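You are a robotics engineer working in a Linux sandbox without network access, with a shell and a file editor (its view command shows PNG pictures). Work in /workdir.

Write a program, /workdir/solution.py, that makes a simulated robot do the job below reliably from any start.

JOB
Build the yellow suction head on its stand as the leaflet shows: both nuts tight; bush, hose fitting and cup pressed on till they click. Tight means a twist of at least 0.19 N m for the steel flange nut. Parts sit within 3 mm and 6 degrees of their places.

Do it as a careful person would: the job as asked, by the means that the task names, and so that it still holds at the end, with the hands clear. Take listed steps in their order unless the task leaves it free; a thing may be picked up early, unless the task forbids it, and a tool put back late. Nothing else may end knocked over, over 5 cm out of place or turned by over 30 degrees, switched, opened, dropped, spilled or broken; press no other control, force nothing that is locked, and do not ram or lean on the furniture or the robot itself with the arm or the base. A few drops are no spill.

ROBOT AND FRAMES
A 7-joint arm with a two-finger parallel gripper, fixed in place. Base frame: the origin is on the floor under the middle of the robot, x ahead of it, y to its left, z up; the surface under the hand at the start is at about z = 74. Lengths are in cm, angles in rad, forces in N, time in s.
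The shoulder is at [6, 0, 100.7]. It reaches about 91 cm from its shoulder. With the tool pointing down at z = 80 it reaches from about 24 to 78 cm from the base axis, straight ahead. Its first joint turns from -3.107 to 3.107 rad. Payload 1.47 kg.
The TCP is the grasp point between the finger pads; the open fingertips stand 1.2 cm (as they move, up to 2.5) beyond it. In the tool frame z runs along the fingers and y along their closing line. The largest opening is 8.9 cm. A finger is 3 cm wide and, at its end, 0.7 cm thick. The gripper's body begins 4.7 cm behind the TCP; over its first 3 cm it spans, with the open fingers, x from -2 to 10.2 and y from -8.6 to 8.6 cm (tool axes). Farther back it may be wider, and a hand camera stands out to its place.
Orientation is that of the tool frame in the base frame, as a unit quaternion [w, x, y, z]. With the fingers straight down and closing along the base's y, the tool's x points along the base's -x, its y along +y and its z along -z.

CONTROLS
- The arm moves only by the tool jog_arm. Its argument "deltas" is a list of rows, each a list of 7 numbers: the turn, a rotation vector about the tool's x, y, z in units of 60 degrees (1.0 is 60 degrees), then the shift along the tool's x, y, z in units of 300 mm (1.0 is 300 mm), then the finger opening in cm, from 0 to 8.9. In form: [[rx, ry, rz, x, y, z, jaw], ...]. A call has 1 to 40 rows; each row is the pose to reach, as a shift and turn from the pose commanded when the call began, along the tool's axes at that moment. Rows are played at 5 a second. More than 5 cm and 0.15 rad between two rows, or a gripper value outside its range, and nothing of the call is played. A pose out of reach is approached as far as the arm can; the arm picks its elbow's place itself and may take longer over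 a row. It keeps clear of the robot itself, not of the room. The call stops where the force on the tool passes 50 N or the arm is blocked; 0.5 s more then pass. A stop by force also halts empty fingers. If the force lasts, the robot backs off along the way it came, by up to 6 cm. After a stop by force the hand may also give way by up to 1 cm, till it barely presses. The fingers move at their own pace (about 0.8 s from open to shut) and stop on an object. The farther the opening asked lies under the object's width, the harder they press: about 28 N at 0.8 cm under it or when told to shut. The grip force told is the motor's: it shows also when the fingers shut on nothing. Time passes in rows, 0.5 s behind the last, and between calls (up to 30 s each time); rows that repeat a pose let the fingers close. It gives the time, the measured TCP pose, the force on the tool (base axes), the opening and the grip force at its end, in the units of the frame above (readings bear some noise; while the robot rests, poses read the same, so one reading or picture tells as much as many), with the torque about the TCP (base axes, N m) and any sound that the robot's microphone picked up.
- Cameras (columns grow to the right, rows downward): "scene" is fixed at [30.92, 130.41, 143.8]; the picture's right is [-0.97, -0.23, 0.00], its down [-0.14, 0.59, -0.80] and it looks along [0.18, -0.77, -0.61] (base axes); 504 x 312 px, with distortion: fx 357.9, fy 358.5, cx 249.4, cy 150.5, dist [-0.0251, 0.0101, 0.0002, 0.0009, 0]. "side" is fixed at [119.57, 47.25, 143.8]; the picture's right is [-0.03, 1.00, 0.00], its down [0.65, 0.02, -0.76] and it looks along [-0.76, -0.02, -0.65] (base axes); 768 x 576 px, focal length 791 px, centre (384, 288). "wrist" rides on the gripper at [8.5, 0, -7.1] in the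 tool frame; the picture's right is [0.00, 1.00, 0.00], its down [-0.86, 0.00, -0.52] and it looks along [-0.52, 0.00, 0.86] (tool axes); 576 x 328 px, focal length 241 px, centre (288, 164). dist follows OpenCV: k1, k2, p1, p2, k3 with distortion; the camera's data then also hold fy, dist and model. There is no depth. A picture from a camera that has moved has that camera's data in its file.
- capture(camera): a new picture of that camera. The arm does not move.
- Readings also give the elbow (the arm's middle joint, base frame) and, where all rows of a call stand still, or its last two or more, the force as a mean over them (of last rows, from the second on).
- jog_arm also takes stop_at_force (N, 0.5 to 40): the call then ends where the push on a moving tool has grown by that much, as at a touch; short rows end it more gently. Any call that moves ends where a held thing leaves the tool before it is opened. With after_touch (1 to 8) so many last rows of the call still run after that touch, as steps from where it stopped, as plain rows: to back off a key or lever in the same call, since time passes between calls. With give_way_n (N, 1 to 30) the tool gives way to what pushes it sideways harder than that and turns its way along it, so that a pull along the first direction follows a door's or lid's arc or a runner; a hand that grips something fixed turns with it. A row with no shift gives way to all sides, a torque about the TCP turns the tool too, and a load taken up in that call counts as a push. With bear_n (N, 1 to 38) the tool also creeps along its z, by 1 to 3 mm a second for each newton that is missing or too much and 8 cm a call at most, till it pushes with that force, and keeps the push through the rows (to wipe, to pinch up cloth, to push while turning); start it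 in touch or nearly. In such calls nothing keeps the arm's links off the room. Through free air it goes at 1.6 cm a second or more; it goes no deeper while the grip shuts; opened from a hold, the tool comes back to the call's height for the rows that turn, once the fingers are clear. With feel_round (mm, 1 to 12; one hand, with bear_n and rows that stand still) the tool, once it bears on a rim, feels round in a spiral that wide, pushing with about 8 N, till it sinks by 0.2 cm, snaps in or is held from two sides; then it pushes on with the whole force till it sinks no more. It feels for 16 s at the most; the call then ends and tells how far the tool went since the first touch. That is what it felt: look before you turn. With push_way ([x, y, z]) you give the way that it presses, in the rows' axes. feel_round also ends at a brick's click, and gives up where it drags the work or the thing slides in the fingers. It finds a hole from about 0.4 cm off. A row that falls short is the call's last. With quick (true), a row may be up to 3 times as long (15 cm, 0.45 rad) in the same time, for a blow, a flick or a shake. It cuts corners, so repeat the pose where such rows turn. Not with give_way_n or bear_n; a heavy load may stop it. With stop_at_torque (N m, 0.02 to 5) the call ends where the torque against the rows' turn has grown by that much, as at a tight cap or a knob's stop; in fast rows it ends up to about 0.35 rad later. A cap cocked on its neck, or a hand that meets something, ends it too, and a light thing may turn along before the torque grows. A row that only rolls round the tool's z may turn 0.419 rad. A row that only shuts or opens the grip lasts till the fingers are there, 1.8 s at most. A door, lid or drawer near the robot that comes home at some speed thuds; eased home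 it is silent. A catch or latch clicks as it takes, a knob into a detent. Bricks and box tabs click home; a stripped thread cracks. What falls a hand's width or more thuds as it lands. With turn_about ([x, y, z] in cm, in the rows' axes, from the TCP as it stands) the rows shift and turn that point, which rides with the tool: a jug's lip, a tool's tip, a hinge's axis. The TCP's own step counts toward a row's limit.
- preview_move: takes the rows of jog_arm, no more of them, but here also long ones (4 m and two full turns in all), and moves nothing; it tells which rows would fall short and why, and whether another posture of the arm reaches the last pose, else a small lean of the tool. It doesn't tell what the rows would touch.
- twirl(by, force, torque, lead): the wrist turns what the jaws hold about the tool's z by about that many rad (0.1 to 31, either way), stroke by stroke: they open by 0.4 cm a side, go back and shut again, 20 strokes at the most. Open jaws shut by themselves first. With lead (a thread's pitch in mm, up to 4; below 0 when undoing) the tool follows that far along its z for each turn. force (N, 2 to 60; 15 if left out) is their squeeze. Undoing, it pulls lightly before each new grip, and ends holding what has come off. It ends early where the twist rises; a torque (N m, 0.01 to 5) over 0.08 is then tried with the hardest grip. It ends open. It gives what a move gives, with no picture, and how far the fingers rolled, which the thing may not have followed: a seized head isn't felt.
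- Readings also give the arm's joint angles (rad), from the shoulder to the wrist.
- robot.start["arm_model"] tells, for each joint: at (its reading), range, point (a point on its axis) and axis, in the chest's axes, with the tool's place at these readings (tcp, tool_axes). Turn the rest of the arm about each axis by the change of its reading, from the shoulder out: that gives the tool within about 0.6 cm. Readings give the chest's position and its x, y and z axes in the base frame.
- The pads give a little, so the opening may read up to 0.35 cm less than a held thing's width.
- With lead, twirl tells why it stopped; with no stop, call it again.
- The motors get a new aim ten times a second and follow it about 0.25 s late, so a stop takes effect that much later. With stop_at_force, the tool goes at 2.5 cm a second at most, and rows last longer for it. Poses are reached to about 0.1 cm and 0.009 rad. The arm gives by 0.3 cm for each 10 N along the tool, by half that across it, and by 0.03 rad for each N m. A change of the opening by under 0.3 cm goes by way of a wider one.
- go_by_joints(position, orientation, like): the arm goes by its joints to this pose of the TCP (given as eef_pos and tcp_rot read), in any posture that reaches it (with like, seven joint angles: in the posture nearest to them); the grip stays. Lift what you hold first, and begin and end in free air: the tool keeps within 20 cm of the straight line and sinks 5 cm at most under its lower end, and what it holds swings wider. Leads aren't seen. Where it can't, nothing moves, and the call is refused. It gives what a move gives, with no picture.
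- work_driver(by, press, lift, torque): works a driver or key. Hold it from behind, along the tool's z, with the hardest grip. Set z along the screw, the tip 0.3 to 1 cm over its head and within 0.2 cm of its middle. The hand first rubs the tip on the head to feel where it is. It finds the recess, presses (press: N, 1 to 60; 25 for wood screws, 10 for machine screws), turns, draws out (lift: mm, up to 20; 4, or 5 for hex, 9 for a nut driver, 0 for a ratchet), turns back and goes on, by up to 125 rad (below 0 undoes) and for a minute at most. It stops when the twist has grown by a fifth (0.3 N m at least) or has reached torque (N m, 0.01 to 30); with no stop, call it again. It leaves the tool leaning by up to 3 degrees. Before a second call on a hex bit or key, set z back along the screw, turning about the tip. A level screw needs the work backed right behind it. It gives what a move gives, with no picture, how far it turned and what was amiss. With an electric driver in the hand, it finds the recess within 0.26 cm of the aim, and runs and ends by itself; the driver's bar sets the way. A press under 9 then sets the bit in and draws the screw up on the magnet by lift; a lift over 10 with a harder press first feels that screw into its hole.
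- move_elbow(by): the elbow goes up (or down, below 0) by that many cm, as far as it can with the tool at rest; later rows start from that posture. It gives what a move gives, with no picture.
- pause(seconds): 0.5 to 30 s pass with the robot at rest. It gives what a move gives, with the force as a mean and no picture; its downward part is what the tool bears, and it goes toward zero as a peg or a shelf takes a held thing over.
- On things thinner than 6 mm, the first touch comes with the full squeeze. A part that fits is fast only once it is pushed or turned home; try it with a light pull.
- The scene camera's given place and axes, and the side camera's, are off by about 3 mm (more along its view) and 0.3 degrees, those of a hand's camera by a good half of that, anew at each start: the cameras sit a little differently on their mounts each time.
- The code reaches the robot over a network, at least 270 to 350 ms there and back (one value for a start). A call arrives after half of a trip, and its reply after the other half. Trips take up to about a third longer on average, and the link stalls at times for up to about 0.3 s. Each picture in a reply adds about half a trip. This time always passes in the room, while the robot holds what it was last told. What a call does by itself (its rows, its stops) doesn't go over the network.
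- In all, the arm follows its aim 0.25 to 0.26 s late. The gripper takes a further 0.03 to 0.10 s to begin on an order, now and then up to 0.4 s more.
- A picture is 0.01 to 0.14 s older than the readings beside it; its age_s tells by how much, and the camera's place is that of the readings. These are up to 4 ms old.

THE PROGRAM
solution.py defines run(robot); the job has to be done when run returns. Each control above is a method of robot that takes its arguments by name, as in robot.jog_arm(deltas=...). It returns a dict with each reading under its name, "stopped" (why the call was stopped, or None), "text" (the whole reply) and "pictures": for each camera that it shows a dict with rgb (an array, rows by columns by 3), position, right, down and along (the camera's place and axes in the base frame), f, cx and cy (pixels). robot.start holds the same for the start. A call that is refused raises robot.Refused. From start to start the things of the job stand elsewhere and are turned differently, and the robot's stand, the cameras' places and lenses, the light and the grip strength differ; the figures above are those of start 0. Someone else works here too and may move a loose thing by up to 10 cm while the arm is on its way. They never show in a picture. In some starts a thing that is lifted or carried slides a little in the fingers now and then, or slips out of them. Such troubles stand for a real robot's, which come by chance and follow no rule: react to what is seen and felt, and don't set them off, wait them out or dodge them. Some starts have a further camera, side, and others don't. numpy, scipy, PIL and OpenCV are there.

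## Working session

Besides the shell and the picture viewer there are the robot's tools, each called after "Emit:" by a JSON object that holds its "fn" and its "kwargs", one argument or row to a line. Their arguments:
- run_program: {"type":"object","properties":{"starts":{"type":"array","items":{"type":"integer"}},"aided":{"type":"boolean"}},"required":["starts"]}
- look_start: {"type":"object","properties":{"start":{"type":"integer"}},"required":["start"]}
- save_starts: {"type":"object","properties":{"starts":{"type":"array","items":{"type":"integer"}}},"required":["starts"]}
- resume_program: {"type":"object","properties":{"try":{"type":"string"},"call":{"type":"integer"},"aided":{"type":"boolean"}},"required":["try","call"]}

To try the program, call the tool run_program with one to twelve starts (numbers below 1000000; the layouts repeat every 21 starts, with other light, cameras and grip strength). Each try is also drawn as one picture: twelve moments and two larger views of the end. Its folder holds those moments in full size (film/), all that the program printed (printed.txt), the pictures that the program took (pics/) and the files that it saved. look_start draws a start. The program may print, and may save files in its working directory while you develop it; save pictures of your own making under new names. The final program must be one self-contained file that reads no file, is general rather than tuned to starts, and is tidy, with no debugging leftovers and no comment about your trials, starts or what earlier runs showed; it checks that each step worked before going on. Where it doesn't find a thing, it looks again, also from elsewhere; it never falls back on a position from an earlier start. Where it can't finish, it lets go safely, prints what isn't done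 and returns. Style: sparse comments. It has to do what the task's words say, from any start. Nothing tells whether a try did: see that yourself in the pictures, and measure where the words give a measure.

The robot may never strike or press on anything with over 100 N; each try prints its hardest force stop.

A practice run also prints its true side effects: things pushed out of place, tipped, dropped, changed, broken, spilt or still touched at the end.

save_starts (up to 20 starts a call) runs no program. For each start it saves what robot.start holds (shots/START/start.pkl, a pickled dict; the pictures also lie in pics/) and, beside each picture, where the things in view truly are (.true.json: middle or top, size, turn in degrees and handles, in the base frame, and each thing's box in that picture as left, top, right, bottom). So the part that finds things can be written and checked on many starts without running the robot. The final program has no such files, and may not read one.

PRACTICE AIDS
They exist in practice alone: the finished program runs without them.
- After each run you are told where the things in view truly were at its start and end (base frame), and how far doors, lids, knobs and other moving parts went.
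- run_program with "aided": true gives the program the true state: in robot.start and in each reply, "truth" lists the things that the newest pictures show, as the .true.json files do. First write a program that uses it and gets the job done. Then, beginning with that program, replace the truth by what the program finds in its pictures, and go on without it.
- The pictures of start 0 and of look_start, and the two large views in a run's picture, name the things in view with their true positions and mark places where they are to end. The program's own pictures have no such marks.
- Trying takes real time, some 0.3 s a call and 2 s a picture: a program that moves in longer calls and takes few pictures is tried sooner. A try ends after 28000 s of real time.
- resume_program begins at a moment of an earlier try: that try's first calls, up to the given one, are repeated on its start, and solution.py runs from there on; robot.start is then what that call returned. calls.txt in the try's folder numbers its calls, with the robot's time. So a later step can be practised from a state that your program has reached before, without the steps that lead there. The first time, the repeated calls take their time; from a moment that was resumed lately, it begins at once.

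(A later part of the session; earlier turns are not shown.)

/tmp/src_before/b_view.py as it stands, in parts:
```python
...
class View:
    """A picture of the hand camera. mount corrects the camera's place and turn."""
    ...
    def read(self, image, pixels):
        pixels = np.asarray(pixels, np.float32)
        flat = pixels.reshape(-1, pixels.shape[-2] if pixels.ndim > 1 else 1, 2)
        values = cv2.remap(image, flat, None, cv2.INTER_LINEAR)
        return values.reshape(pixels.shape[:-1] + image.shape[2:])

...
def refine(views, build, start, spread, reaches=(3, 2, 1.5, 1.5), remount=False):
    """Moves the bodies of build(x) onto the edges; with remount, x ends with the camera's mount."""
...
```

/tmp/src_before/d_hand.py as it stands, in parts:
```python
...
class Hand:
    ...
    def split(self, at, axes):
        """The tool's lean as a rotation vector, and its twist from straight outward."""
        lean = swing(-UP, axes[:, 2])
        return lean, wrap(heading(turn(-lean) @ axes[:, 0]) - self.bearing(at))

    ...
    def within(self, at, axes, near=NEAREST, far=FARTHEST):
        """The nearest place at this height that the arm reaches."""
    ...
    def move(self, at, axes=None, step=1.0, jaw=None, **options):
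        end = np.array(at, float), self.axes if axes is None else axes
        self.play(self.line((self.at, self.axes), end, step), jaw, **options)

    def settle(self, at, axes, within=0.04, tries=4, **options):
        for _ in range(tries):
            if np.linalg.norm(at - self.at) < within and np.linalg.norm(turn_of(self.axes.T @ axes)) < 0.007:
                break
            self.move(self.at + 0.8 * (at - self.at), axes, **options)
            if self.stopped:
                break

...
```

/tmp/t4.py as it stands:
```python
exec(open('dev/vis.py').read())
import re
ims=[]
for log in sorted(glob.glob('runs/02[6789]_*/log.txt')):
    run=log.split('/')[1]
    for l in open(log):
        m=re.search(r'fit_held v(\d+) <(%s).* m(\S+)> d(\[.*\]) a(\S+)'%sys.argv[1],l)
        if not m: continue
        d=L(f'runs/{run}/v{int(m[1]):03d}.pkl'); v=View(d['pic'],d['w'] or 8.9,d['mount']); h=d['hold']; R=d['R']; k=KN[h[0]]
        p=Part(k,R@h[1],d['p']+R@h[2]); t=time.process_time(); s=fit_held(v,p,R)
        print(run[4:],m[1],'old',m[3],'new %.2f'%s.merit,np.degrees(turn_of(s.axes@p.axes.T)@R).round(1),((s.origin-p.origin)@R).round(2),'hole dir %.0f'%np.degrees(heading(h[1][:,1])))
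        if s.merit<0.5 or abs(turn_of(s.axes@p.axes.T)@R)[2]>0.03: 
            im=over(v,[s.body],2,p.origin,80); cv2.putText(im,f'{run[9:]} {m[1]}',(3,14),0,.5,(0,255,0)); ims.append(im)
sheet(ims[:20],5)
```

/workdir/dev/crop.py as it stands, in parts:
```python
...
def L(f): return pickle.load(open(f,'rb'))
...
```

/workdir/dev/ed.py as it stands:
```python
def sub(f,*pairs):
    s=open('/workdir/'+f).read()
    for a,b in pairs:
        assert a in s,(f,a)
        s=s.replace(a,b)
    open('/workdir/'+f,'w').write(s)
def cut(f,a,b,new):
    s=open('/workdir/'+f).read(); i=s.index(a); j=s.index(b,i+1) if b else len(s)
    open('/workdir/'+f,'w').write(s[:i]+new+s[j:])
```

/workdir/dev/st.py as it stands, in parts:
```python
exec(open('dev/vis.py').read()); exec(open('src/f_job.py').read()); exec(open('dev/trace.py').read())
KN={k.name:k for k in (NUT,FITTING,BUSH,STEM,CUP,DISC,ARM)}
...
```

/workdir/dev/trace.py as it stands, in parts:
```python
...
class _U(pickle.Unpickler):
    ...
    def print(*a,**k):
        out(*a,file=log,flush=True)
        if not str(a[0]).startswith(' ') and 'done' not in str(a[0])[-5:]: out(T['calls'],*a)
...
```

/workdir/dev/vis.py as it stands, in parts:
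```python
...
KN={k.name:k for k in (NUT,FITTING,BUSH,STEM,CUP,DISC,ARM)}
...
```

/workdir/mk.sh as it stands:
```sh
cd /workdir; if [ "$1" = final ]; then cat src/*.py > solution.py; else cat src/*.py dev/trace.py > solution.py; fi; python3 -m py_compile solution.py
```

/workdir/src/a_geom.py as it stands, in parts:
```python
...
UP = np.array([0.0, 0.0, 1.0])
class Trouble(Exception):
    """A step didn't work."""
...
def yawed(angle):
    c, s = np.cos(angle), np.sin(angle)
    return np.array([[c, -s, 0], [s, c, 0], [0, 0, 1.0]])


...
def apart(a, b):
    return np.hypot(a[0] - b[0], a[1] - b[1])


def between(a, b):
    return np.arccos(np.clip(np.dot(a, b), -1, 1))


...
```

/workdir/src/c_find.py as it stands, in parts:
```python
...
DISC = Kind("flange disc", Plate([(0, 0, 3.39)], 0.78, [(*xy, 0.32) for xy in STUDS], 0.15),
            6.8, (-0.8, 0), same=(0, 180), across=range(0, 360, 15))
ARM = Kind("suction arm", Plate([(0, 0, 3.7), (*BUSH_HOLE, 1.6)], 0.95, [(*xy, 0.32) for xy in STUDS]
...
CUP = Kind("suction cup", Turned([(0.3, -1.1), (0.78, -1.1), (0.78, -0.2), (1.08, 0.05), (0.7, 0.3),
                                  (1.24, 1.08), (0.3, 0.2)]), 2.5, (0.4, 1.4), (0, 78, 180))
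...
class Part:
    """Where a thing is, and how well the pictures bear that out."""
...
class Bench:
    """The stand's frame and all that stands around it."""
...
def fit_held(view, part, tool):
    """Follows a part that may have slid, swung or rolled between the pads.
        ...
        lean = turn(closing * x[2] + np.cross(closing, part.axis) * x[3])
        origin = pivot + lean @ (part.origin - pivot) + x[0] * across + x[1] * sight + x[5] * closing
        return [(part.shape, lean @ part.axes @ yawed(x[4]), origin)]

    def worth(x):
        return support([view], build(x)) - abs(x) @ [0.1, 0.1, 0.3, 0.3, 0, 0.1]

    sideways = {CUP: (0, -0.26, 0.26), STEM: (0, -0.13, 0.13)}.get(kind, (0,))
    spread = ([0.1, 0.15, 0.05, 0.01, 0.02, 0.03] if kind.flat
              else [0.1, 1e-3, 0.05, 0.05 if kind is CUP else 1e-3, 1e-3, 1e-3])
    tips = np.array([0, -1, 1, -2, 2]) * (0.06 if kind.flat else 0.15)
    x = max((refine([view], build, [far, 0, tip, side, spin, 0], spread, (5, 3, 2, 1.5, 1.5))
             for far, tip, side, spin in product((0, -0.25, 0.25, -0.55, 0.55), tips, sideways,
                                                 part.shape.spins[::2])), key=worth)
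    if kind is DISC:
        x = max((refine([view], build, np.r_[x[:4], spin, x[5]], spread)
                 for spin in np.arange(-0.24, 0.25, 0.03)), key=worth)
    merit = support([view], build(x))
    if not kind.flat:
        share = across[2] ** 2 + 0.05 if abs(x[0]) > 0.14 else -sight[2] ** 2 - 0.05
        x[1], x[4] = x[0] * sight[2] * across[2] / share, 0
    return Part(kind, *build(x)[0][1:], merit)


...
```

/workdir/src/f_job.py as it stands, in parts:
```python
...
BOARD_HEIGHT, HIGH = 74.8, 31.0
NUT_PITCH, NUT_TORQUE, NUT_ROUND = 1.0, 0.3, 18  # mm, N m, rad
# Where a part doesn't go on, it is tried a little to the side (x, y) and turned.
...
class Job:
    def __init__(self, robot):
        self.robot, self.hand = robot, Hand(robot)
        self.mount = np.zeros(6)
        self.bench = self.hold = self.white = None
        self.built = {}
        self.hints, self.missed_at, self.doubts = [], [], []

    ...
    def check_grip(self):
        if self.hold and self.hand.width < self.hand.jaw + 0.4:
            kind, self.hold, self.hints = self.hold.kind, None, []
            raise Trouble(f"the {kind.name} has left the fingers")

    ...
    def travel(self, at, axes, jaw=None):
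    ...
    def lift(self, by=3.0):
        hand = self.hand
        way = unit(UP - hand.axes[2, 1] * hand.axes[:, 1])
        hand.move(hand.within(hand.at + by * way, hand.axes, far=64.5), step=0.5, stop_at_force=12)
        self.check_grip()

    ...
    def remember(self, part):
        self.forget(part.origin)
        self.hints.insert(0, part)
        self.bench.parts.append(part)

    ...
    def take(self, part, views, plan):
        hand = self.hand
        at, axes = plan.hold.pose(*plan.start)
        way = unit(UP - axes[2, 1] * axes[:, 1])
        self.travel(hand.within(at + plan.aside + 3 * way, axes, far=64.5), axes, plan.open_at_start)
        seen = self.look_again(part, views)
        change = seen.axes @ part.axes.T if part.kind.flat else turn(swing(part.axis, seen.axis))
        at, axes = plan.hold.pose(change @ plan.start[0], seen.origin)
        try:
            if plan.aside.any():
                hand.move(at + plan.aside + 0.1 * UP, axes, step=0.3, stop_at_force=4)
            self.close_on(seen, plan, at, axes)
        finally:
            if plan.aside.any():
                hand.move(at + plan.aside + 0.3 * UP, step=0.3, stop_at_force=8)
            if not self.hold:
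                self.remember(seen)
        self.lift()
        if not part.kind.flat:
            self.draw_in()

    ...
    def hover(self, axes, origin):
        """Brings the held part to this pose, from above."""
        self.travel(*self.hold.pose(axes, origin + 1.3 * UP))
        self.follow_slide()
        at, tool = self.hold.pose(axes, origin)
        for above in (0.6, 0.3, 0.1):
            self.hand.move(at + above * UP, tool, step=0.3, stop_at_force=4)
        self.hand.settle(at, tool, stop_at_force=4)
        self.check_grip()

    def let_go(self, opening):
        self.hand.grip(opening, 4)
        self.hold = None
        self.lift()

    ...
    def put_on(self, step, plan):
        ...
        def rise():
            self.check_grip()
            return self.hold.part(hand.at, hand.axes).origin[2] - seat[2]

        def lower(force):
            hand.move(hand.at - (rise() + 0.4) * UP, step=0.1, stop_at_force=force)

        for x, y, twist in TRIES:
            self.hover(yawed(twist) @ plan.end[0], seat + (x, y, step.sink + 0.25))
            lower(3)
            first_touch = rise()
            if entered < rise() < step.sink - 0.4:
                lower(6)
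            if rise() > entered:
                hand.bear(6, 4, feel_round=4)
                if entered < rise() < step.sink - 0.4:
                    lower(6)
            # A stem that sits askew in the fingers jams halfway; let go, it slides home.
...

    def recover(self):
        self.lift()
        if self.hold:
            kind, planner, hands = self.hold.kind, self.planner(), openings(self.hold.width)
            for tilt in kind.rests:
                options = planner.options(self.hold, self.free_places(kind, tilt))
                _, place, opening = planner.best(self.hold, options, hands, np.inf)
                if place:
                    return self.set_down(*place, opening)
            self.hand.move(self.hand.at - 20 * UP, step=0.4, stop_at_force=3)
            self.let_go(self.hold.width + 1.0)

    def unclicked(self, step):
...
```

View /tmp/a.png

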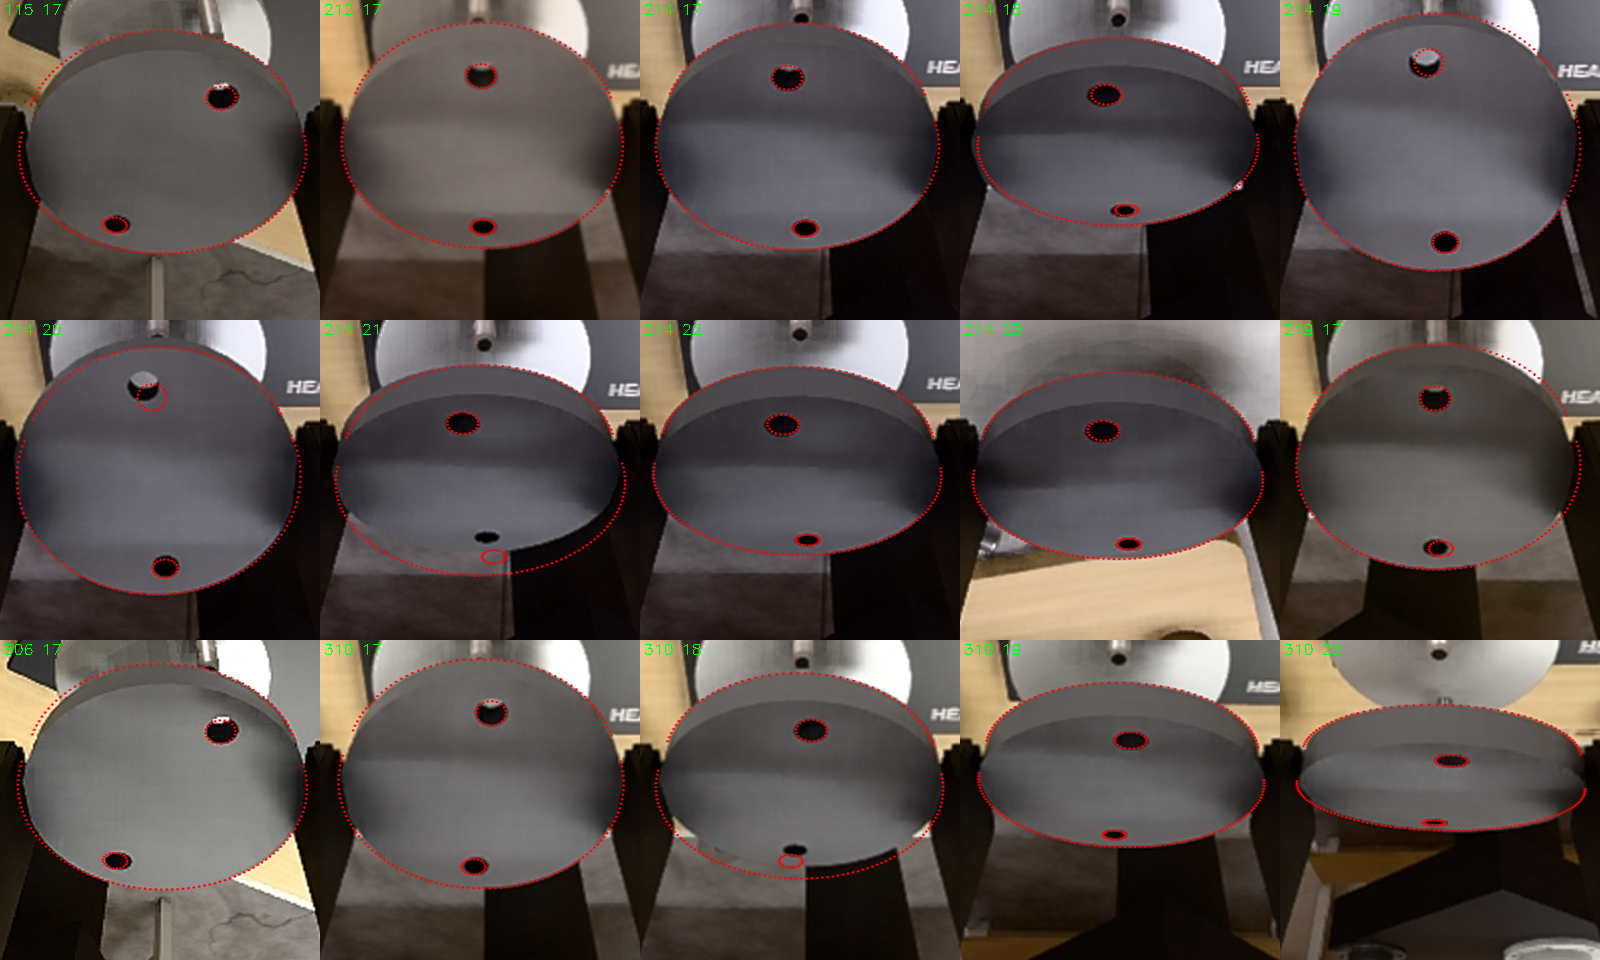

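```bash
cd /workdir && cat > /tmp/e.py <<'EOF'
exec(open('dev/ed.py').read())
sub('src/c_find.py',
("same=(0, 180), across=range(0, 360, 15))","same=(0, 180), across=range(5, 360, 10))"),
("[0.1, 0.15, 0.05, 0.01, 0.02, 0.03] if","[0.1, 0.15, 0.05, 0.01, 0.02, 0.06] if"),
("    tips = np.array([0, -1, 1, -2, 2]) * (0.06 if kind.flat else 0.15)\n","    tips = np.arange(-4, 5) * 0.06 if kind.flat else np.arange(-2, 3) * 0.15\n"),
('''        x = max((refine([view], build, np.r_[x[:4], spin, x[5]], spread)
                 for spin in np.arange(-0.24, 0.25, 0.03)), key=worth)
''','''        x = max((refine([view], build, [*each[:4], spin, aside], spread)
                 for each in (x, x * [0, 0, 1, 0, 0, 0]) for spin in np.arange(-0.18, 0.19, 0.03)
                 for aside in (-0.08, 0, 0.08)), key=worth)
'''))
EOF
python3 /tmp/e.py; time python3 /tmp/t4.py disc > /tmp/d.txt; cp /tmp/a.png /tmp/b.png;  python3 /tmp/t4.py ' arm' > /tmp/a.txt; cut -c6-70 /tmp/d.txt; echo; cut -c6-70 /tmp/a.txt
```

```text
107 17 old 0.51 new 0.52 [-0.5  0.   0. ] [-0.01 -0.02  0.01] hol
108 17 old 0.52 new 0.52 [-0.5 -0.2 -0.1] [0.   0.02 0.02] hole d
115 17 old 0.28 new 0.59 [-0.3 -0.2  0. ] [-0.15  0.11 -0.08] hol
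116 17 old 0.59 new 0.59 [-0.  -0.3  0.7] [-0.01 -0.   -0.06] hol
120 17 old 0.62 new 0.69 [-0.3 -0.5 -0.8] [-0.01 -0.07 -0.04] hol
122 17 old 0.51 new 0.54 [-0.2 -0.5  0.8] [-0.06  0.04 -0.04] hol
210 34 old 0.65 new 0.66 [ 0.1 -0.8  0.2] [-0.05  0.01 -0.01] hol
211 17 old 0.50 new 0.65 [-0.3 -0.6 -0.7] [-0.01 -0.07 -0.05] hol
212 17 old 0.37 new 0.49 [-0.1  0.1 -0.1] [ 0.01  0.07 -0.02] hol
213 17 old 0.48 new 0.57 [-0.2 -0.5 -0.4] [-0.01 -0.06 -0.04] hol
214 17 old 0.37 new 0.60 [-0.2 -0.3 -5.1] [-0.04 -0.06 -0.03] hol
214 18 old 0.31 new 0.61 [-0.2 11.7 -4.9] [-0.05 -0.12  0.  ] hol
214 19 old 0.35 new 0.64 [  0.2 -12.1  -6.1] [ 0.08 -0.11 -0.07] 
214 20 old 0.32 new 0.63 [  0.4 -13.3  -6.3] [ 0.03 -0.12 -0.1 ] 
214 21 old 0.29 new 0.63 [-0.7 11.9 -6.5] [-0.15 -0.08 -0.14] hol
214 22 old 0.28 new 0.63 [-0.9 11.5 -6.8] [-0.14 -0.07 -0.22] hol
214 23 old 0.28 new 0.65 [-0.7 11.8 -7.4] [-0.24 -0.07 -0.28] hol
214 31 old 0.44 new 0.58 [-0.1  0.  -0.1] [ 0.05 -0.06 -0.02] hol
215 34 old 0.56 new 0.58 [ 0.3 -0.4 -0.1] [-0.02 -0.02 -0.04] hol
217 17 old 0.57 new 0.59 [-0.1 -0.4 -0.3] [-0.03 -0.03 -0.02] hol
218 17 old 0.50 new 0.52 [ 0.  -0.3  0. ] [-0.01  0.02 -0.02] hol
219 17 old 0.32 new 0.60 [-0.1 -0.3 -0.3] [-0.03 -0.13  0.  ] hol
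220 17 old 0.54 new 0.59 [-0.1  0.2 -0.1] [ 0.06 -0.04 -0.04] hol
221 17 old 0.51 new 0.59 [-0.1 -0.4 -0.1] [-0.02  0.05 -0.05] hol
216 17 old 0.55 new 0.61 [-0.  -0.2 -0. ] [ 0.03  0.04 -0.01] hol
22 18 old 0.38 new 0.61 [-0.3 -0.3 -0.4] [0.04 0.08 0.  ] hole di
222 17 old 0.59 new 0.62 [ 0.1 -0.1  0.1] [-0.03 -0.03 -0.07] hol
223 17 old 0.51 new 0.62 [-0.2 -0.5 -0. ] [-0.01  0.06 -0.05] hol
224 17 old 0.63 new 0.67 [ 0.1 -0.2  0.6] [-0.02 -0.03 -0.02] hol
225 32 old 0.74 new 0.74 [ 0.  -0.3  0.7] [ 0.    0.01 -0.07] hol
226 17 old 0.42 new 0.55 [-0.4 -1.  -0.2] [-0.01  0.08 -0.01] hol
227 17 old 0.58 new 0.58 [-0.3 -0.3  0.1] [ 0.   -0.01 -0.  ] hol
228 17 old 0.60 new 0.61 [-0.1 -0.6 -1. ] [ 0.02 -0.02 -0.03] hol
229 17 old 0.43 new 0.58 [-0.  -0.3 -0. ] [ 0.    0.07 -0.05] hol
230 17 old 0.58 new 0.59 [-0.2  0.1  0.5] [-0.04  0.01 -0.05] hol
300 17 old 0.30 new 0.60 [ 0.  -0.3 -0.4] [-0.06  0.12 -0.02] hol
301 17 old 0.44 new 0.63 [-0.4  0.2  0.4] [-0.    0.08  0.  ] hol
302 17 old 0.63 new 0.65 [-0.2 -0.5 -0.2] [-0.04  0.02  0.  ] hol
303 17 old 0.61 new 0.61 [-0.1 -0.4 -0.6] [-0.09  0.01 -0.01] hol
304 34 old 0.43 new 0.61 [-0.3  0.1 -0.6] [-0.07 -0.08 -0.03] hol
305 20 old 0.44 new 0.54 [-0.1 -0.8 -0.2] [ 0.01  0.06 -0.01] hol
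306 17 old 0.32 new 0.63 [ 0.2 -0.1  0. ] [-0.07  0.12 -0.03] hol
307 17 old 0.59 new 0.64 [-0.5  0.1  0.1] [ 0.01  0.03 -0.09] hol
308 17 old 0.55 new 0.64 [ 0.   0.  -0.4] [ 0.01  0.05 -0.03] hol
309 18 old 0.67 new 0.69 [-0.4 -0.3 -1.2] [ 0.01 -0.03 -0.06] hol
310 17 old 0.29 new 0.52 [-0.2 -0.2  4.6] [0.02 0.08 0.04] hole d
310 18 old 0.24 new 0.58 [-0.1 11.6  4.8] [-0.04  0.05  0.07] hol
310 19 old 0.35 new 0.73 [ 0.2 12.3  5.1] [0.05 0.04 0.1 ] hole d
310 20 old 0.52 new 0.75 [ 1.  11.9  5.9] [0.   0.04 0.08] hole d
311 17 old 0.42 new 0.52 [-0.1 -0.8 -1. ] [ 0.01 -0.06 -0.02] hol

107 25 old 0.74 new 0.75 [-0.  -0.   0.3] [-0.09 -0.04 -0.03] hol
108 25 old 0.71 new 0.74 [ 0.   0.1 -0.2] [0.06 0.04 0.04] hole d
115 25 old 0.76 new 0.76 [ 0.1  0.6 -0.7] [ 0.2  -0.01  0.03] hol
116 25 old 0.71 new 0.73 [ 0.  -3.2 -0.1] [ 0.06  0.02 -0.03] hol
120 25 old 0.74 new 0.75 [-0.2  0.2  0.6] [-0.06 -0.03 -0.09] hol
122 25 old 0.58 new 0.76 [ 0.   0.  -0.5] [0.06 0.1  0.03] hole d
210 42 old 0.54 new 0.73 [-0.1  0.4  0.4] [0.08 0.09 0.05] hole d
211 25 old 0.65 new 0.74 [ 0.1  0.1 -0. ] [-0.05 -0.08  0.  ] hol
212 25 old 0.74 new 0.76 [ 0.   0.6 -0.5] [ 0.16 -0.03  0.08] hol
213 25 old 0.67 new 0.69 [ 0.1  0.4 -0.2] [-0.12 -0.03 -0.06] hol
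214 56 old 0.73 new 0.76 [ 0.  -1.9  0.2] [-0.15 -0.04 -0.01] hol
215 42 old 0.64 new 0.76 [-0.1  0.1  0.6] [-0.07 -0.09 -0.03] hol
217 25 old 0.61 new 0.75 [-0.1  0.3  0.8] [-0.11 -0.08 -0.05] hol
218 25 old 0.58 new 0.72 [-0.1 -0.1  0.1] [-0.05 -0.07 -0.04] hol
219 25 old 0.71 new 0.75 [-0.2 -0.   0.9] [-0.09 -0.05 -0.06] hol
220 25 old 0.71 new 0.75 [-0.   0.2  0.2] [-0.06 -0.05  0.02] hol
221 25 old 0.73 new 0.74 [-0.   0.2 -0.5] [ 0.07 -0.02  0.01] hol
216 25 old 0.72 new 0.73 [-0.1 -0.  -0.3] [ 0.01 -0.01 -0.01] hol
22 26 old 0.72 new 0.76 [ 0.   0.2 -0.5] [ 0.04 -0.04  0.01] hole
222 25 old 0.62 new 0.73 [-0.1  0.2  0.5] [0.15 0.06 0.02] hole d
223 25 old 0.71 new 0.76 [-0.1  0.2 -0.2] [-0.06 -0.05 -0.01] hol
224 25 old 0.62 new 0.76 [ 0.2  0.2 -0.7] [-0.12 -0.1  -0.04] hol
225 40 old 0.55 new 0.73 [-0.2 -4.  -0.1] [0.06 0.08 0.07] hole d
226 25 old 0.75 new 0.76 [ 0.2  0.1 -0.6] [0.09 0.03 0.04] hole d
227 25 old 0.23 new 0.75 [ 0.5 -4.5 -0.7] [-0.13 -0.17 -0.01] hol
228 25 old 0.69 new 0.74 [0.  0.2 0.6] [-0.12 -0.05  0.01] hole d
229 25 old 0.63 new 0.74 [ 0.1 -6.2 -0.6] [0.09 0.06 0.08] hole d
230 25 old 0.65 new 0.75 [-0.2  0.3  0.5] [ 0.11  0.06 -0.04] hol
300 25 old 0.73 new 0.74 [-0.1  0.1 -0.4] [0.11 0.01 0.01] hole d
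301 25 old 0.60 new 0.74 [-0.   0.6 -0.4] [0.15 0.08 0.03] hole d
302 25 old 0.59 new 0.74 [-0.2  0.   0.1] [ 0.    0.08 -0.01] hol
303 25 old 0.56 new 0.74 [-0.1  0.1  0.3] [0.08 0.09 0.07] hole d
304 42 old 0.64 new 0.74 [ 0.1  0.2 -0. ] [0.01 0.06 0.  ] hole d
305 28 old 0.70 new 0.76 [-0.   0.1 -0.2] [0.12 0.05 0.03] hole d
306 25 old 0.66 new 0.73 [ 0.1  0.6 -0.4] [ 0.1  -0.06 -0.1 ] hol
307 25 old 0.62 new 0.75 [ 0.   0.5 -0.3] [-0.08 -0.08 -0.06] hol
308 25 old 0.68 new 0.76 [ 0.1  0.  -0.3] [ 0.05 -0.06  0.01] hol
309 26 old 0.74 new 0.76 [-0.1 -0.   0.7] [-0.03  0.03 -0.03] hol
311 25 old 0.65 new 0.75 [-0.2  0.   0.5] [-0.01  0.07  0.03] hol
real	0m39.319s
user	0m39.275s
sys	0m0.148s
Traceback (most recent call last):
  File "/tmp/t4.py", line 14, in <module>
    sheet(ims[:20],5)
    ~~~~~^^^^^^^^^^^^
  File "<string>", line 43, in sheet
ValueError: need at least one array to concatenate
```

```bash
cd /workdir && python3 - <<'EOF'
import glob,re,collections
C=collections.defaultdict(lambda:[0,0,0,0])
for log in sorted(glob.glob('runs/02[6789]_*/log.txt')):
    t=open(log).read()
    for seg in re.split(r'\] take w',t)[1:]:
        seg=seg.split('on_seat')[0]
        m=re.findall(r'fit_held v\d+ <(....)',seg)
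        if not m or 'feel_round' not in seg and 'touch' not in seg: continue
        c=C[m[0]]; c[0]+=1; c[1]+='feel_round' in seg; c[2]+=len(m)>1; c[3]+=len(m)>2
        if len(m)>1 and 'feel_round' in seg: print(log[5:17],m[0],len(m),end='; ')
print(); print(dict(C))
EOF
grep -h "twirl" runs/029*/log.txt | sed -E 's/.*at\[ *([-0-9.]+) +([-0-9.]+) +([-0-9.]+) *\].*rolled: ([0-9.]+)(.{0,60}).*/\1 \2 \3 \4 \5/' | awk '{printf "%s %s %s r%.0f %s|", $1,$2,$3,$4,$8; if (NF>5) printf "\n"}'
```

```text
026_start107 stem 7; 026_start108 bush 2; 026_start116  nut 2; 027_start210 bush 2; 027_start210  cup 2; 027_start211  cup 2; 027_start212 bush 3; 027_start214 disc 7; 027_start215 bush 2; 027_start219 bush 2; 027_start219 stem 2; 027_start221  cup 2; 028_start224  cup 7; 028_start225  cup 2; 028_start226  cup 2; 029_start307  nut 2; 029_start310 disc 4; 029_start311  cup 2; 
{'disc': [41, 12, 2, 2], ' arm': [39, 10, 0, 0], ' nut': [80, 26, 2, 0], 'ting': [39, 9, 0, 0], 'bush': [47, 23, 5, 1], 'stem': [39, 12, 2, 1], ' cup': [37, 22, 7, 1]}
0.01 -2.51 10.21 r18 |0.02 -2.54 9.89 r17 |-0.01 -2.56 9.91 r7 twist|
0.06 2.43 10.24 r18 |0.03 2.51 9.93 r17 |0.1 2.45 9.87 r6 twist|
-0.08 -2.49 10.09 r18 |-0.06 -2.49 9.85 r18 |0.05 -2.4 9.74 r7 twist|
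0.04 2.54 10.17 r18 |0.11 2.58 9.95 r18 |0.03 2.52 9.97 r3 twist|
0.03 -2.37 10.11 r18 |0.01 -2.41 9.86 r17 |0.03 -2.53 9.7 r11 |0.03 -2.46 9.48 r15 |0.03 -2.48 9.39 r10 twist|
0.05 2.47 10.2 r18 |-0.02 2.54 9.86 r18 |-0. 2.58 9.79 r16 |-0.02 2.57 9.69 r14 |-0.02 2.54 9.6 r16 |0.04 2.43 9.64 r16 |-0.02 2.48 9.68 r4 twist|
0.03 -2.5 10.08 r18 |0.02 -2.45 9.84 r18 |0.07 -2.38 9.89 r2 twist|
-0. 2.52 10.14 r18 |-0.01 2.49 9.98 r18 |0.01 2.5 9.96 r2 twist|
0. -2.44 10.12 r18 |-0.07 -2.44 9.85 r18 |0.04 -2.44 9.78 r2 twist|
-0.05 2.55 10.06 r18 |-0.06 2.54 9.79 r18 |0.05 2.52 9.75 r3 twist|
0.01 -2.58 10.06 r18 |-0.13 -2.5 9.79 r18 |-0.06 -2.45 9.79 r5 twist|
-0.01 2.53 10.07 r18 |-0.02 2.58 9.9 r18 |-0.04 2.52 9.82 r3 twist|
-0.02 -2.6 10.21 r18 |-0.09 -2.46 9.92 r17 |-0.12 -2.53 9.68 r12 |-0.04 -2.61 9.42 r13 |-0.07 -2.63 9.39 r13 |-0.09 -2.57 9.48 r14 twist|
-0.02 2.38 10.17 r18 |-0.08 2.45 9.93 r18 |-0.02 2.42 9.83 r2 twist|
0.01 -2.56 10.08 r18 |0.03 -2.63 9.92 r17 |0.06 -2.63 9.84 r9 |-0.03 -2.52 9.78 r6 |0.03 -2.66 9.62 r14 twist|
-0.05 -2.53 10.18 r18 |-0.06 -2.55 9.94 r18 |-0.05 -2.54 9.79 r2 twist|
-0.01 2.43 10.15 r18 |-0.05 2.46 9.89 r18 |-0.06 2.44 9.88 r2 twist|
-0. -2.51 10.27 r18 |0.01 -2.54 9.93 r18 |0.01 -2.43 9.89 r2 twist|
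-0.02 2.53 10.24 r18 |0.01 2.47 10.02 r18 |-0.02 2.46 10.01 r2 twist|
0.09 -2.47 10.29 r18 |0.06 -2.52 10.1 r18 |0.07 -2.5 10. r2 twist|
0.09 2.51 10.08 r18 |0.03 2.47 9.87 r18 |0.04 2.42 9.79 r2 twist|
```

```bash
cd /workdir && for r in 302 306 307; do echo == $r; grep "twirl\|on_seat.* nut\|take w2" runs/029_start$r/log.txt | cut -c1-150 | head -22; grep -B1 twirl runs/029_start$r/calls.txt | grep -v '^--' | tr '\n' ';' | cut -c1-900; echo; done; ls runs/029_start302 | grep -v pkl; grep -rh "twirl" runs/011*/printed.txt runs/012*/printed.txt 2>/dev/null| head; grep -rh -B3 -A8 "fingers rolled" runs/011*/printed.txt | cut -c1-200 | tail -40
```

```text
== 302
  [117 313s] take w2.39 o[-1.08  0.    2.03] q[ 1.34  0.9  -0.46  1.28  0.41  1.05  0.05] cpu0
  [135 350s] on_seat v39 < nut [ 0.04 -2.53  8.06] t3 m0.58> off[ 0.04 -0.03  0.56] o[32.04 50.88 74.75] arm < arm [0.09 0.1  7.01] t4 m0.59> cpu2
    [140] twirl {} at[ 0.03 -2.37 10.11] F[-0.01 -0.11 -0.25] w3.62 fingers rolled: 17.994 
    [146] twirl {} at[ 0.01 -2.41  9.86] F[0.04 0.15 0.03] w3.73 fingers rolled: 16.581 
    [152] twirl {} at[ 0.03 -2.53  9.7 ] F[-0.01  0.25 -0.29] w3.63 fingers rolled: 11.467 
    [155] twirl {} at[ 0.03 -2.46  9.48] F[ 0.11 -0.26 -0.32] w3.53 fingers rolled: 14.923 
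    [158] twirl {} at[ 0.03 -2.48  9.39] F[-0.2  -0.01 -0.03] w3.61 fingers rolled: 10.036 | stopped: the twist at the wrist rose to the torque asked 
  [167 721s] on_seat v42 < nut [ 0.04 -2.55  7.49] t1 m0.51> off[ 0.04 -0.05 -0.01] o[32.04 50.88 74.75] arm < arm [0.11 0.02 6.76] t0 m0.60> cpu1
  [227 904s] take w2.26 o[-0.02  0.    2.14] q[ 0.52  0.94  0.23  1.13 -0.21  1.09  0.1 ] cpu0
  [246 948s] on_seat v72 < nut [-0.02  2.45  8.07] t2 m0.56> off[-0.02 -0.05  0.57] o[32.04 50.88 74.75] arm < arm [ 0.07 -0.02  6.76] t0 m0.58> cpu2
    [254] twirl {} at[ 0.05  2.47 10.2 ] F[-0.03 -0.1   0.09] w3.53 fingers rolled: 17.994 
    [260] twirl {} at[-0.02  2.54  9.86] F[-0.13 -0.13 -0.06] w3.51 fingers rolled: 17.994 
    [263] twirl {} at[-0.    2.58  9.79] F[-0.1  -0.31  0.2 ] w3.53 fingers rolled: 15.795 
    [269] twirl {} at[-0.02  2.57  9.69] F[-0.13 -0.02 -0.02] w3.6 fingers rolled: 13.788 
    [275] twirl {} at[-0.02  2.54  9.6 ] F[-0.06  0.23 -0.71] w3.65 fingers rolled: 15.708 
    [278] twirl {} at[0.04 2.43 9.64] F[ 0.21  0.12 -0.09] w3.62 fingers rolled: 15.708 
    [281] twirl {} at[-0.02  2.48  9.68] F[-0.03 -0.23  0.02] w3.66 fingers rolled: 3.892 | stopped: the twist at the wrist rose to the torque asked f
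  [290 1443s] on_seat v75 < nut [0.03 2.4  7.49] t1 m0.54> off[ 0.03 -0.1  -0.01] o[32.04 50.88 74.75] arm < arm [ 0.07 -0.02  6.73] t0 m0.59> cpu2
  [352 1590s] take w2.19 o[0.14 0.   2.67] q[ 0.8   0.34  0.33  2.11 -0.16  0.72  0.2 ] cpu0
  [419 1738s] take w2.44 o[0.01 0.   2.82] q[ 0.7   0.86  0.26  1.26 -0.21  1.05  0.01] cpu0
139 361.3 s jog_arm;140 423.4 s twirl;145 430.0 s jog_arm;146 491.0 s twirl;151 497.2 s jog_arm;152 556.9 s twirl;154 560.1 s jog_arm;155 637.7 s twirl;157 640.9 s jog_arm;158 700.4 s twirl;253 962.6 s jog_arm;254 1022.3 s twirl;259 1028.8 s jog_arm;260 1096.3 s twirl;262 1099.5 s jog_arm;263 1173.3 s twirl;268 1179.5 s jog_arm;269 1241.1 s twirl;274 1247.7 s jog_arm;275 1310.8 s twirl;277 1314.1 s jog_arm;278 1377.1 s twirl;280 1380.2 s jog_arm;281 1422.7 s twirl;

== 306
  [103 285s] take w2.29 o[-0.03  0.    2.11] q[ 1.04  0.86 -0.14  1.26  0.12  1.02 -0.19] cpu0
  [122 326s] on_seat v36 < nut [ 0.02 -2.52  8.1 ] t1 m0.58> off[ 0.02 -0.02  0.6 ] o[32.2  50.91 74.65] arm < arm [0.08 0.05 7.14] t6 m0.61> cpu2
    [130] twirl {} at[-0.02 -2.6  10.21] F[0.09 0.01 0.06] w3.75 fingers rolled: 17.994 
    [133] twirl {} at[-0.09 -2.46  9.92] F[ 0.12 -0.1  -0.17] w3.69 fingers rolled: 16.581 
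    [136] twirl {} at[-0.12 -2.53  9.68] F[-0.04  0.2   0.05] w3.64 fingers rolled: 12.235 
    [139] twirl {} at[-0.04 -2.61  9.42] F[-0.44 -0.08  0.01] w3.54 fingers rolled: 12.566 
    [142] twirl {} at[-0.07 -2.63  9.39] F[ 0.04  0.06 -0.03] w3.61 fingers rolled: 12.584 
    [145] twirl {} at[-0.09 -2.57  9.48] F[-0.13  0.14  0.07] w3.42 fingers rolled: 13.945 | stopped: the twist at the wrist rose to the torque asked 
  [154 774s] on_seat v39 < nut [ 0.01 -2.54  7.48] t2 m0.54> off[ 0.01 -0.04 -0.02] o[32.2  50.91 74.65] arm < arm [0.05 0.04 6.76] t0 m0.60> cpu2
  [170 811s] take w2.28 o[0.09 0.   2.18] q[ 0.73  0.38  0.5   2.1  -0.27  0.72  0.15] cpu0
  [188 844s] on_seat v47 < nut [0.02 2.5  8.07] t1 m0.59> off[ 0.02 -0.    0.57] o[32.2  50.91 74.65] arm < arm [0.05 0.07 6.76] t0 m0.62> cpu2
    [196] twirl {} at[-0.02  2.38 10.17] F[ 0.14  0.07 -0.07] w3.54 fingers rolled: 17.994 
    [201] twirl {} at[-0.08  2.45  9.93] F[-0.11  0.15 -0.12] w3.49 fingers rolled: 17.994 
    [204] twirl {} at[-0.02  2.42  9.83] F[-0.09  0.13 -0.13] w3.45 fingers rolled: 2.217 | stopped: the twist at the wrist rose to the torque asked f
  [213 1050s] on_seat v50 < nut [0.05 2.51 7.51] t2 m0.57> off[0.05 0.01 0.01] o[32.2  50.91 74.65] arm < arm [0.06 0.09 6.79] t0 m0.64> cpu1
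  [263 1174s] take w2.26 o[-0.02  0.    2.66] q[ 0.12  0.6   0.69  1.84 -0.48  0.88 -1.  ] cpu0
  [329 1323s] take w2.45 o[-0.01  0.    2.8 ] q[ 0.66  0.68  0.03  1.51 -0.02  0.95  0.12] cpu0
129 340.2 s jog_arm;130 402.4 s twirl;132 406.0 s jog_arm;133 464.9 s twirl;135 468.1 s jog_arm;136 538.0 s twirl;138 541.2 s jog_arm;139 604.8 s twirl;141 608.1 s jog_arm;142 669.6 s twirl;144 672.8 s jog_arm;145 752.2 s twirl;195 860.9 s jog_arm;196 920.6 s twirl;200 926.1 s jog_arm;201 994.1 s twirl;203 997.4 s jog_arm;204 1030.2 s twirl;

== 307
  [109 287s] take w2.27 o[-0.04  0.    2.13] q[ 0.87  0.47  0.17  1.9  -0.11  0.78  0.17] cpu0
  [117 304s] on_seat v35 < nut [-0.22 -2.55  7.46] t15 m0.03> NONE o[35.66 54.54 74.73] arm < arm [-0.02  0.06  6.79] t0 m0.65> cpu2
  [154 414s] take w2.41 o[0.   0.   2.16] q[ 0.8   0.56  0.43  1.82 -0.3   0.83  0.1 ] cpu0
  [181 475s] on_seat v54 < nut [ 0.   -2.51  8.11] t1 m0.55> off[ 0.   -0.01  0.61] o[35.66 54.54 74.73] arm < arm [0.07 0.01 7.21] t7 m0.65> cpu1
    [185] twirl {} at[ 0.01 -2.56 10.08] F[ 0.08 -0.12 -0.06] w3.59 fingers rolled: 17.994 
    [189] twirl {} at[ 0.03 -2.63  9.92] F[-0.33  0.01 -0.04] w3.61 fingers rolled: 16.581 
    [192] twirl {} at[ 0.06 -2.63  9.84] F[0.01 0.01 0.2 ] w3.62 fingers rolled: 9.442 
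    [195] twirl {} at[-0.03 -2.52  9.78] F[-0.02 -0.08 -0.02] w3.57 fingers rolled: 5.568 
    [198] twirl {} at[ 0.03 -2.66  9.62] F[ 0.09  0.14 -0.1 ] w3.64 fingers rolled: 14.399 | stopped: the twist at the wrist rose to the torque asked 
  [207 848s] on_seat v57 < nut [ 0.03 -2.45  7.55] t1 m0.56> off[0.03 0.05 0.05] o[35.66 54.54 74.73] arm < arm [0.05 0.13 6.8 ] t0 m0.64> cpu2
  [389 1420s] on_seat v144 < nut [-0.24  2.54  7.78] t13 m0.02> NONE o[35.66 54.54 74.73] arm < arm [0.05 0.13 6.81] t1 m0.64> cpu2
184 484.7 s jog_arm;185 546.1 s twirl;188 550.7 s jog_arm;189 610.4 s twirl;191 613.5 s jog_arm;192 672.8 s twirl;194 675.8 s jog_arm;195 745.0 s twirl;197 747.8 s jog_arm;198 827.9 s twirl;

calls.txt
film
film.png
log.txt
pics
printed.txt
solution.py
twirl: t738.6 at[-0.1   2.44 10.38] tip7.92 F[-0.15  0.05  0.09] w3.51 g0.0 fingers rolled: 18.675 | strokes: 7 ['mean force', 'fingers rolled', 'strokes']
twirl: t807.6 at[-0.11  2.38 10.06] tip7.60 F[ 0.1  -0.2  -0.22] w3.51 g0.0 fingers rolled: 18.85 | strokes: 7 ['mean force', 'fingers rolled', 'strokes']
twirl: t828.2 at[-0.12  2.4  10.09] tip7.63 F[ 0.14 -0.1  -0.24] w3.51 g0.2 fingers rolled: 0.367 | strokes: 2 | stopped: the twist at the wrist rose to the torque asked for ['mean force', 'fingers rolled', 'strokes']
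    [([44.7, 20.9, 82.9], 0, -134.0), ([41.2, 17.3, 82.3], 0, -144.0)]
    [([46.1, 16.0, 78.7], 0, -45.0)]
regrip: t677.3 at[-0.11  2.57 10.68] tip8.15 F[-0.22  0.08  0.13] w2.27 g28.1  ['mean force', "joints allow a turn about the tool's z of"]
twirl: t738.6 at[-0.1   2.44 10.38] tip7.92 F[-0.15  0.05  0.09] w3.51 g0.0 fingers rolled: 18.675 | strokes: 7 ['mean force', 'fingers rolled', 'strokes']
    [([44.7, 20.9, 82.6], 0, -125.0), ([41.2, 17.3, 82.3], 0, -143.0)]
twirl: t807.6 at[-0.11  2.38 10.06] tip7.60 F[ 0.1  -0.2  -0.22] w3.51 g0.0 fingers rolled: 18.85 | strokes: 7 ['mean force', 'fingers rolled', 'strokes']
    [([44.7, 20.9, 82.3], 0, -125.0), ([41.2, 17.4, 82.3], 0, -143.0)]
twirl: t828.2 at[-0.12  2.4  10.09] tip7.63 F[ 0.14 -0.1  -0.24] w3.51 g0.2 fingers rolled: 0.367 | strokes: 2 | stopped: the twist at the wrist rose to the torque asked for ['mean force', 'fingers ro
    [([44.7, 20.9, 82.3], 0, -157.0), ([41.2, 17.4, 82.3], 0, -143.0)]
t: 828.2
eef_pos: [44.64, 20.9, 84.89]
tcp_rot: [-0.005, 0.981, 0.193, 0.002]
force: [0.8, -0.4, 0.9]
mean force: [0.14, -0.1, -0.24]
torque: [-0.01, 0.0, -0.01]
width: 3.51
--
chest position: [-0.0, -0.02, 100.7]
chest axes: [[1.0, 0.0, 0.0], [0.0, 1.0, 0.0], [0.0, 0.0, 1.0]]
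stops so far: 1, the hardest at 50 N
fingers rolled: 0.367
strokes: 2
stopped: the twist at the wrist rose to the torque asked for
    [([46.1, 16.0, 78.7], 0, -45.0)]
```

```bash
cd /workdir && sed -i 's/else \[0.1, 1e-3, 0.05, 0.05 if kind is CUP else 1e-3, 1e-3, 1e-3\])/else [0.1, 1e-3, 0.05, 0.05 if kind is CUP else 1e-3, 1e-3, 0.06])/' src/c_find.py && cat > /tmp/t5.py <<'EOF'
exec(open('dev/vis.py').read())
import re,collections
out=collections.defaultdict(list)
for log in sorted(glob.glob('runs/02[789]_*/log.txt')):
    run=log.split('/')[1]; t=open(log).read()
    for seg in re.split(r'\] take w',t)[1:]:
        seg=seg.split('on_seat')[0]
        m=re.findall(r'fit_held v(\d+) <(....).* m(\S+)> d(\[.*\]) a(\S+)',seg)
        dots=re.findall(r'\. \[(.*)\] n',seg)
        if len(m)!=1 or not dots or m[0][1] in('disc',' arm'): continue
        r=np.array(dots[-1].split(),float)
        if r[2]>-0.4: continue
        d=L(f'runs/{run}/v{int(m[0][0]):03d}.pkl'); v=View(d['pic'],d['w'] or 8.9,d['mount']); h=d['hold']; R=d['R']; k=KN[h[0]]
        p=Part(k,R@h[1],d['p']+R@h[2]); s=fit_held(v,p,R); b=Bench(*d['bench'])
        out[k.name].append(((b.axes@r)@R[:,1],(s.origin-p.origin)@R[:,1],s.merit,float(m[0][2]),'feel_round' in seg,np.degrees(between(s.axis,p.axis)),float(m[0][4]),(b.axes@[*r[:2],0])@R[:,0],(s.origin-p.origin)@R[:,0]))
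pickle.dump(dict(out),open('/tmp/lat.pkl','wb'))
for k,a in out.items():
    a=np.array(a); f=a[:,4]>0
    print(k,len(a),'corr',np.corrcoef(a[:,0],a[:,1])[0,1].round(2),'sd res',a[:,0].std().round(3),'sd fit',a[:,1].std().round(3),'sd sum',(a[:,0]+a[:,1]).std().round(3),'|fit| feel/no',abs(a[f,1]).mean().round(3),abs(a[~f,1]).mean().round(3),'merit',a[:,3].mean().round(2),'->',a[:,2].mean().round(2),a[:,2].min().round(2),'max dtilt',abs(a[:,5]-a[:,6]).max().round(1),' x: corr',np.corrcoef(a[:,7],a[:,8])[0,1].round(2),a[:,7].std().round(3),a[:,8].std().round(3))
EOF
time python3 /tmp/t5.py
```

```text
flange nut 67 corr -0.4 sd res 0.056 sd fit 0.047 sd sum 0.057 |fit| feel/no 0.043 0.036 merit 0.59 -> 0.64 0.48 max dtilt 1.2  x: corr -0.14 0.058 0.073
hose fitting 33 corr -0.02 sd res 0.06 sd fit 0.04 sd sum 0.072 |fit| feel/no 0.036 0.033 merit 0.5 -> 0.54 0.4 max dtilt 1.6  x: corr -0.43 0.064 0.045
cup stem 31 corr -0.6 sd res 0.068 sd fit 0.051 sd sum 0.056 |fit| feel/no 0.044 0.043 merit 0.28 -> 0.33 0.17 max dtilt 1.0  x: corr -0.22 0.059 0.054
guide bush 37 corr -0.59 sd res 0.062 sd fit 0.051 sd sum 0.052 |fit| feel/no 0.05 0.039 merit 0.49 -> 0.55 0.32 max dtilt 2.3  x: corr -0.21 0.067 0.106
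suction cup 25 corr 0.03 sd res 0.038 sd fit 0.048 sd sum 0.062 |fit| feel/no 0.031 0.039 merit 0.48 -> 0.48 0.4 max dtilt 1.4  x: corr 0.22 0.086 0.054
real	1m43.782s
user	1m42.410s
sys	0m0.348s
```

```bash
cd /workdir && cat > /tmp/e.py <<'EOF'
exec(open('dev/ed.py').read())
sub('src/f_job.py',
("NUT_PITCH, NUT_TORQUE, NUT_ROUND = 1.0, 0.3, 18","NUT_PITCH, NUT_TORQUE, NUT_ROUND = 1.0, 0.28, 18"),
("self.bench = self.hold = self.white = None","self.bench = self.hold = self.white = self.taken = None"),
('''            if not self.hold:
                self.remember(seen)
        self.lift()
''','''            if not self.hold:
                self.remember(seen)
        self.taken = seen, at + plan.aside, axes, plan.open_at_start
        self.lift()
'''),
('''        self.hand.settle(at, tool, stop_at_force=4)
        self.check_grip()
''','''        self.hand.settle(at, tool, stop_at_force=4)
        self.check_grip()
        return apart(self.hand.at, at) < 0.4
'''),
('''"""Brings the held part to this pose, from above."""''','''"""Brings the held part to this pose from above, and tells whether it got there."""'''),
('''            self.hover(yawed(twist) @ plan.end[0], seat + (x, y, step.sink + 0.25))
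''','''            if not self.hover(yawed(twist) @ plan.end[0], seat + (x, y, step.sink + 0.25)):
                raise Trouble(f"the {step.kind.name} has to be gripped anew")
'''),
('''            self.hand.move(self.hand.at - 20 * UP, step=0.4, stop_at_force=3)
            self.let_go(self.hold.width + 1.0)
''','''            self.put_back(*self.taken)
'''),
('''    def recover(self):
''','''    def put_back(self, part, at, axes, opening):
        self.travel(self.hand.within(at + 4 * UP, axes), axes)
        self.hand.move(at, axes, step=0.15, stop_at_force=3)
        self.let_go(opening)
        self.remember(part)

    def recover(self):
        """Lifts clear and sets down whatever is still held."""
'''))
sub('src/c_find.py',
('''    spread = ([0.1, 0.15, 0.05, 0.01, 0.02, 0.06] if kind.flat
              else [0.1, 1e-3, 0.05, 0.05 if kind is CUP else 1e-3, 1e-3, 0.06])
''','''    spread = ([0.1, 0.15, 0.05, 0.01, 0.02, 0.06] if kind.flat
              else [0.1, 1e-3, 0.05, 0.05 if kind is CUP else 1e-3, 1e-3, 0.06])
'''))
EOF
python3 /tmp/e.py; sed -n '/def follow_slide/,/def hover/p' src/f_job.py; grep -v '^      \. ' runs/029_start300/log.txt | sed -n '/cup stem: done/,$p' | cut -c1-170 | head -50
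```

```text
    def follow_slide(self):
        hand = self.hand
        thought = self.hold.part(hand.at, hand.axes)
        seen = fit_held(self.look(), thought, hand.axes)
        if between(seen.axis, thought.axis) > 0.07:
            needed = 0.22
        elif np.linalg.norm(seen.origin - thought.origin) > 0.15:
            needed = 0.4 if seen.kind.flat else 0.22
        else:
            needed = 0.55 if seen.kind.flat else 0.4 if seen.kind is CUP else np.inf
        if seen.merit > needed:
            self.hold.axes, self.hold.origin = hand.axes.T @ seen.axes, (seen.origin - hand.at) @ hand.axes

    def hover(self, axes, origin):
cup stem: done
     rec [(' cup', 0.52, 2)]
  [337 1132s] inspect < cup [22.57  0.21  1.07] t2 m0.51> -> [< cup [22.65  0.22  1.1 ] t0 m0.51> [v80 v81 v82]] cpu1
  [337 1132s] transfer <plan rho0 o[0.   0.   2.77] take lean0 tw40 4.1 put lean0 tw-1 4.1 end[11.58 -0.14 10.42] t0> cpu0
  [346 1151s] draw_in [22.59  0.34  6.79] cpu0
  [346 1151s] take w2.41 o[0.01 0.   2.78] q[ 0.4   0.48  0.23  1.86 -0.14  0.81 -0.61] cpu0
    [347] jog_a {} at[11.45 -0.25 15.6 ] F[-0.5  0.8  0.4] w1.15 heard: thud | row 10: the held thing left the tool 
the suction cup has left the fingers
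  [354 1173s] on_seat v86 < cup [11.74  0.02 10.42] t14 m0.08> NONE o[35.65 47.36 74.64] arm < arm [ 0.1  -0.01  6.88] t0 m0.43> cpu2
looking for the suction cup
  [374 1213s] take_stock <disc [0.02 0.01 5.86] t0 m0.00> < arm [ 0.1  -0.01  6.88] t0 m0.43> < nut [ 0.06 -2.55  7.56] t2 m0.00> < nut [0.07 2.44 7.56] t2 m0.00> <ting [
     rec [(' cup', 0.36, 76)]
  [380 1237s] inspect < cup [15.44  1.44  1.02] t78 m0.39> -> [< cup [15.49  1.5   1.05] t78 m0.40> [v97 v98 v99]] cpu1
  [380 1237s] transfer  cpu2
  [380 1237s] transfer  cpu2
  [380 1237s] transfer  cpu4
  [380 1237s] rescue <plan rho72 o[-0.4   0.14  2.02] take lean10 tw-86 4.5 put lean10 tw80 4.5 end[ 7.   12.    0.25] t78> cpu6
  [388 1270s] draw_in [16.26  1.6   6.05] cpu0
  [388 1270s] take w2.97 o[-0.42  0.14  1.99] q[0.38 0.54 0.32 1.83 0.01 0.82 1.44] cpu0
    [389] jog_a {} at[ 6.15 11.79  3.96] F[0.  0.  0.4] w1.58 row 39: the held thing left the tool 
the suction cup has left the fingers
  [396 1295s] on_seat v103 < cup [11.72  0.02 10.42] t15 m0.08> NONE o[35.65 47.36 74.64] arm < arm [ 0.09 -0.01  6.87] t0 m0.44> cpu2
looking for the suction cup
  [417 1343s] take_stock <disc [0.02 0.01 5.86] t0 m0.00> < arm [ 0.09 -0.01  6.87] t0 m0.44> < nut [ 0.06 -2.55  7.56] t2 m0.00> < nut [0.07 2.44 7.56] t2 m0.00> <ting [
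    [424] move_ {} at[ 2.78 14.51  9.32] F[ 0.3  0.1 -1.2] w4.0 out of reach, approached as far as the arm can: row 1 [0.852, 0.962, 0.15, 0.967, -0.143, 1.211, -2.274]
     rec [(' cup', 0.3, 77)]
  [424 1368s] inspect < cup [ 3.74 15.7   0.16] t77 m0.31> -> [< cup [ 3.77 15.73  0.25] t78 m0.33> [v114 v115 v116]] cpu1
  [424 1368s] transfer <plan rho82 o[0.01 0.   2.39] take lean15 tw39 3.3 put lean82 tw106 4.1 end[11.59 -0.15 10.42] t0> cpu1
  [433 1386s] draw_in [ 3.04 14.52  5.39] cpu0
  [433 1386s] take w2.44 o[0.02 0.   2.4 ] q[ 1.15  0.83 -0.26  1.41  0.04  0.7  -0.62] cpu0
  [435 1394s] fit_held v118 < cup [11.33 -0.12 12.83] t3 m0.55> d[ 0.   -0.02 -0.  ] a3.0 m0 0.52 cpu1
    [440] jog_a {'stop_at_force': 3} at[13.99  0.52 10.67] F[-0.1 -0.7  0.3] w2.44 heard: snap | row 13: touch 
  [448 1423s] on_seat v121 < cup [11.62 -0.12 10.43] t0 m0.44> off[0.04 0.01 0.01] o[35.65 47.36 74.64] arm < arm [0.09 0.   6.84] t0 m0.40> cpu1
suction cup: done
```

```bash
cd /workdir && cat > /tmp/e.py <<'EOF'
exec(open('dev/ed.py').read())
cut('src/f_job.py','        if between(seen.axis, thought.axis) > 0.07:','        if seen.merit > needed:','''        slid = not seen.kind.flat and np.linalg.norm(seen.origin - thought.origin) > 0.15
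        if slid or between(seen.axis, thought.axis) > 0.07:
            needed = 0.22
        else:
            needed = 0.4 if seen.kind.flat or seen.kind is CUP else np.inf
''')
EOF
python3 /tmp/e.py; sh mk.sh
```

```text
(no output)
```

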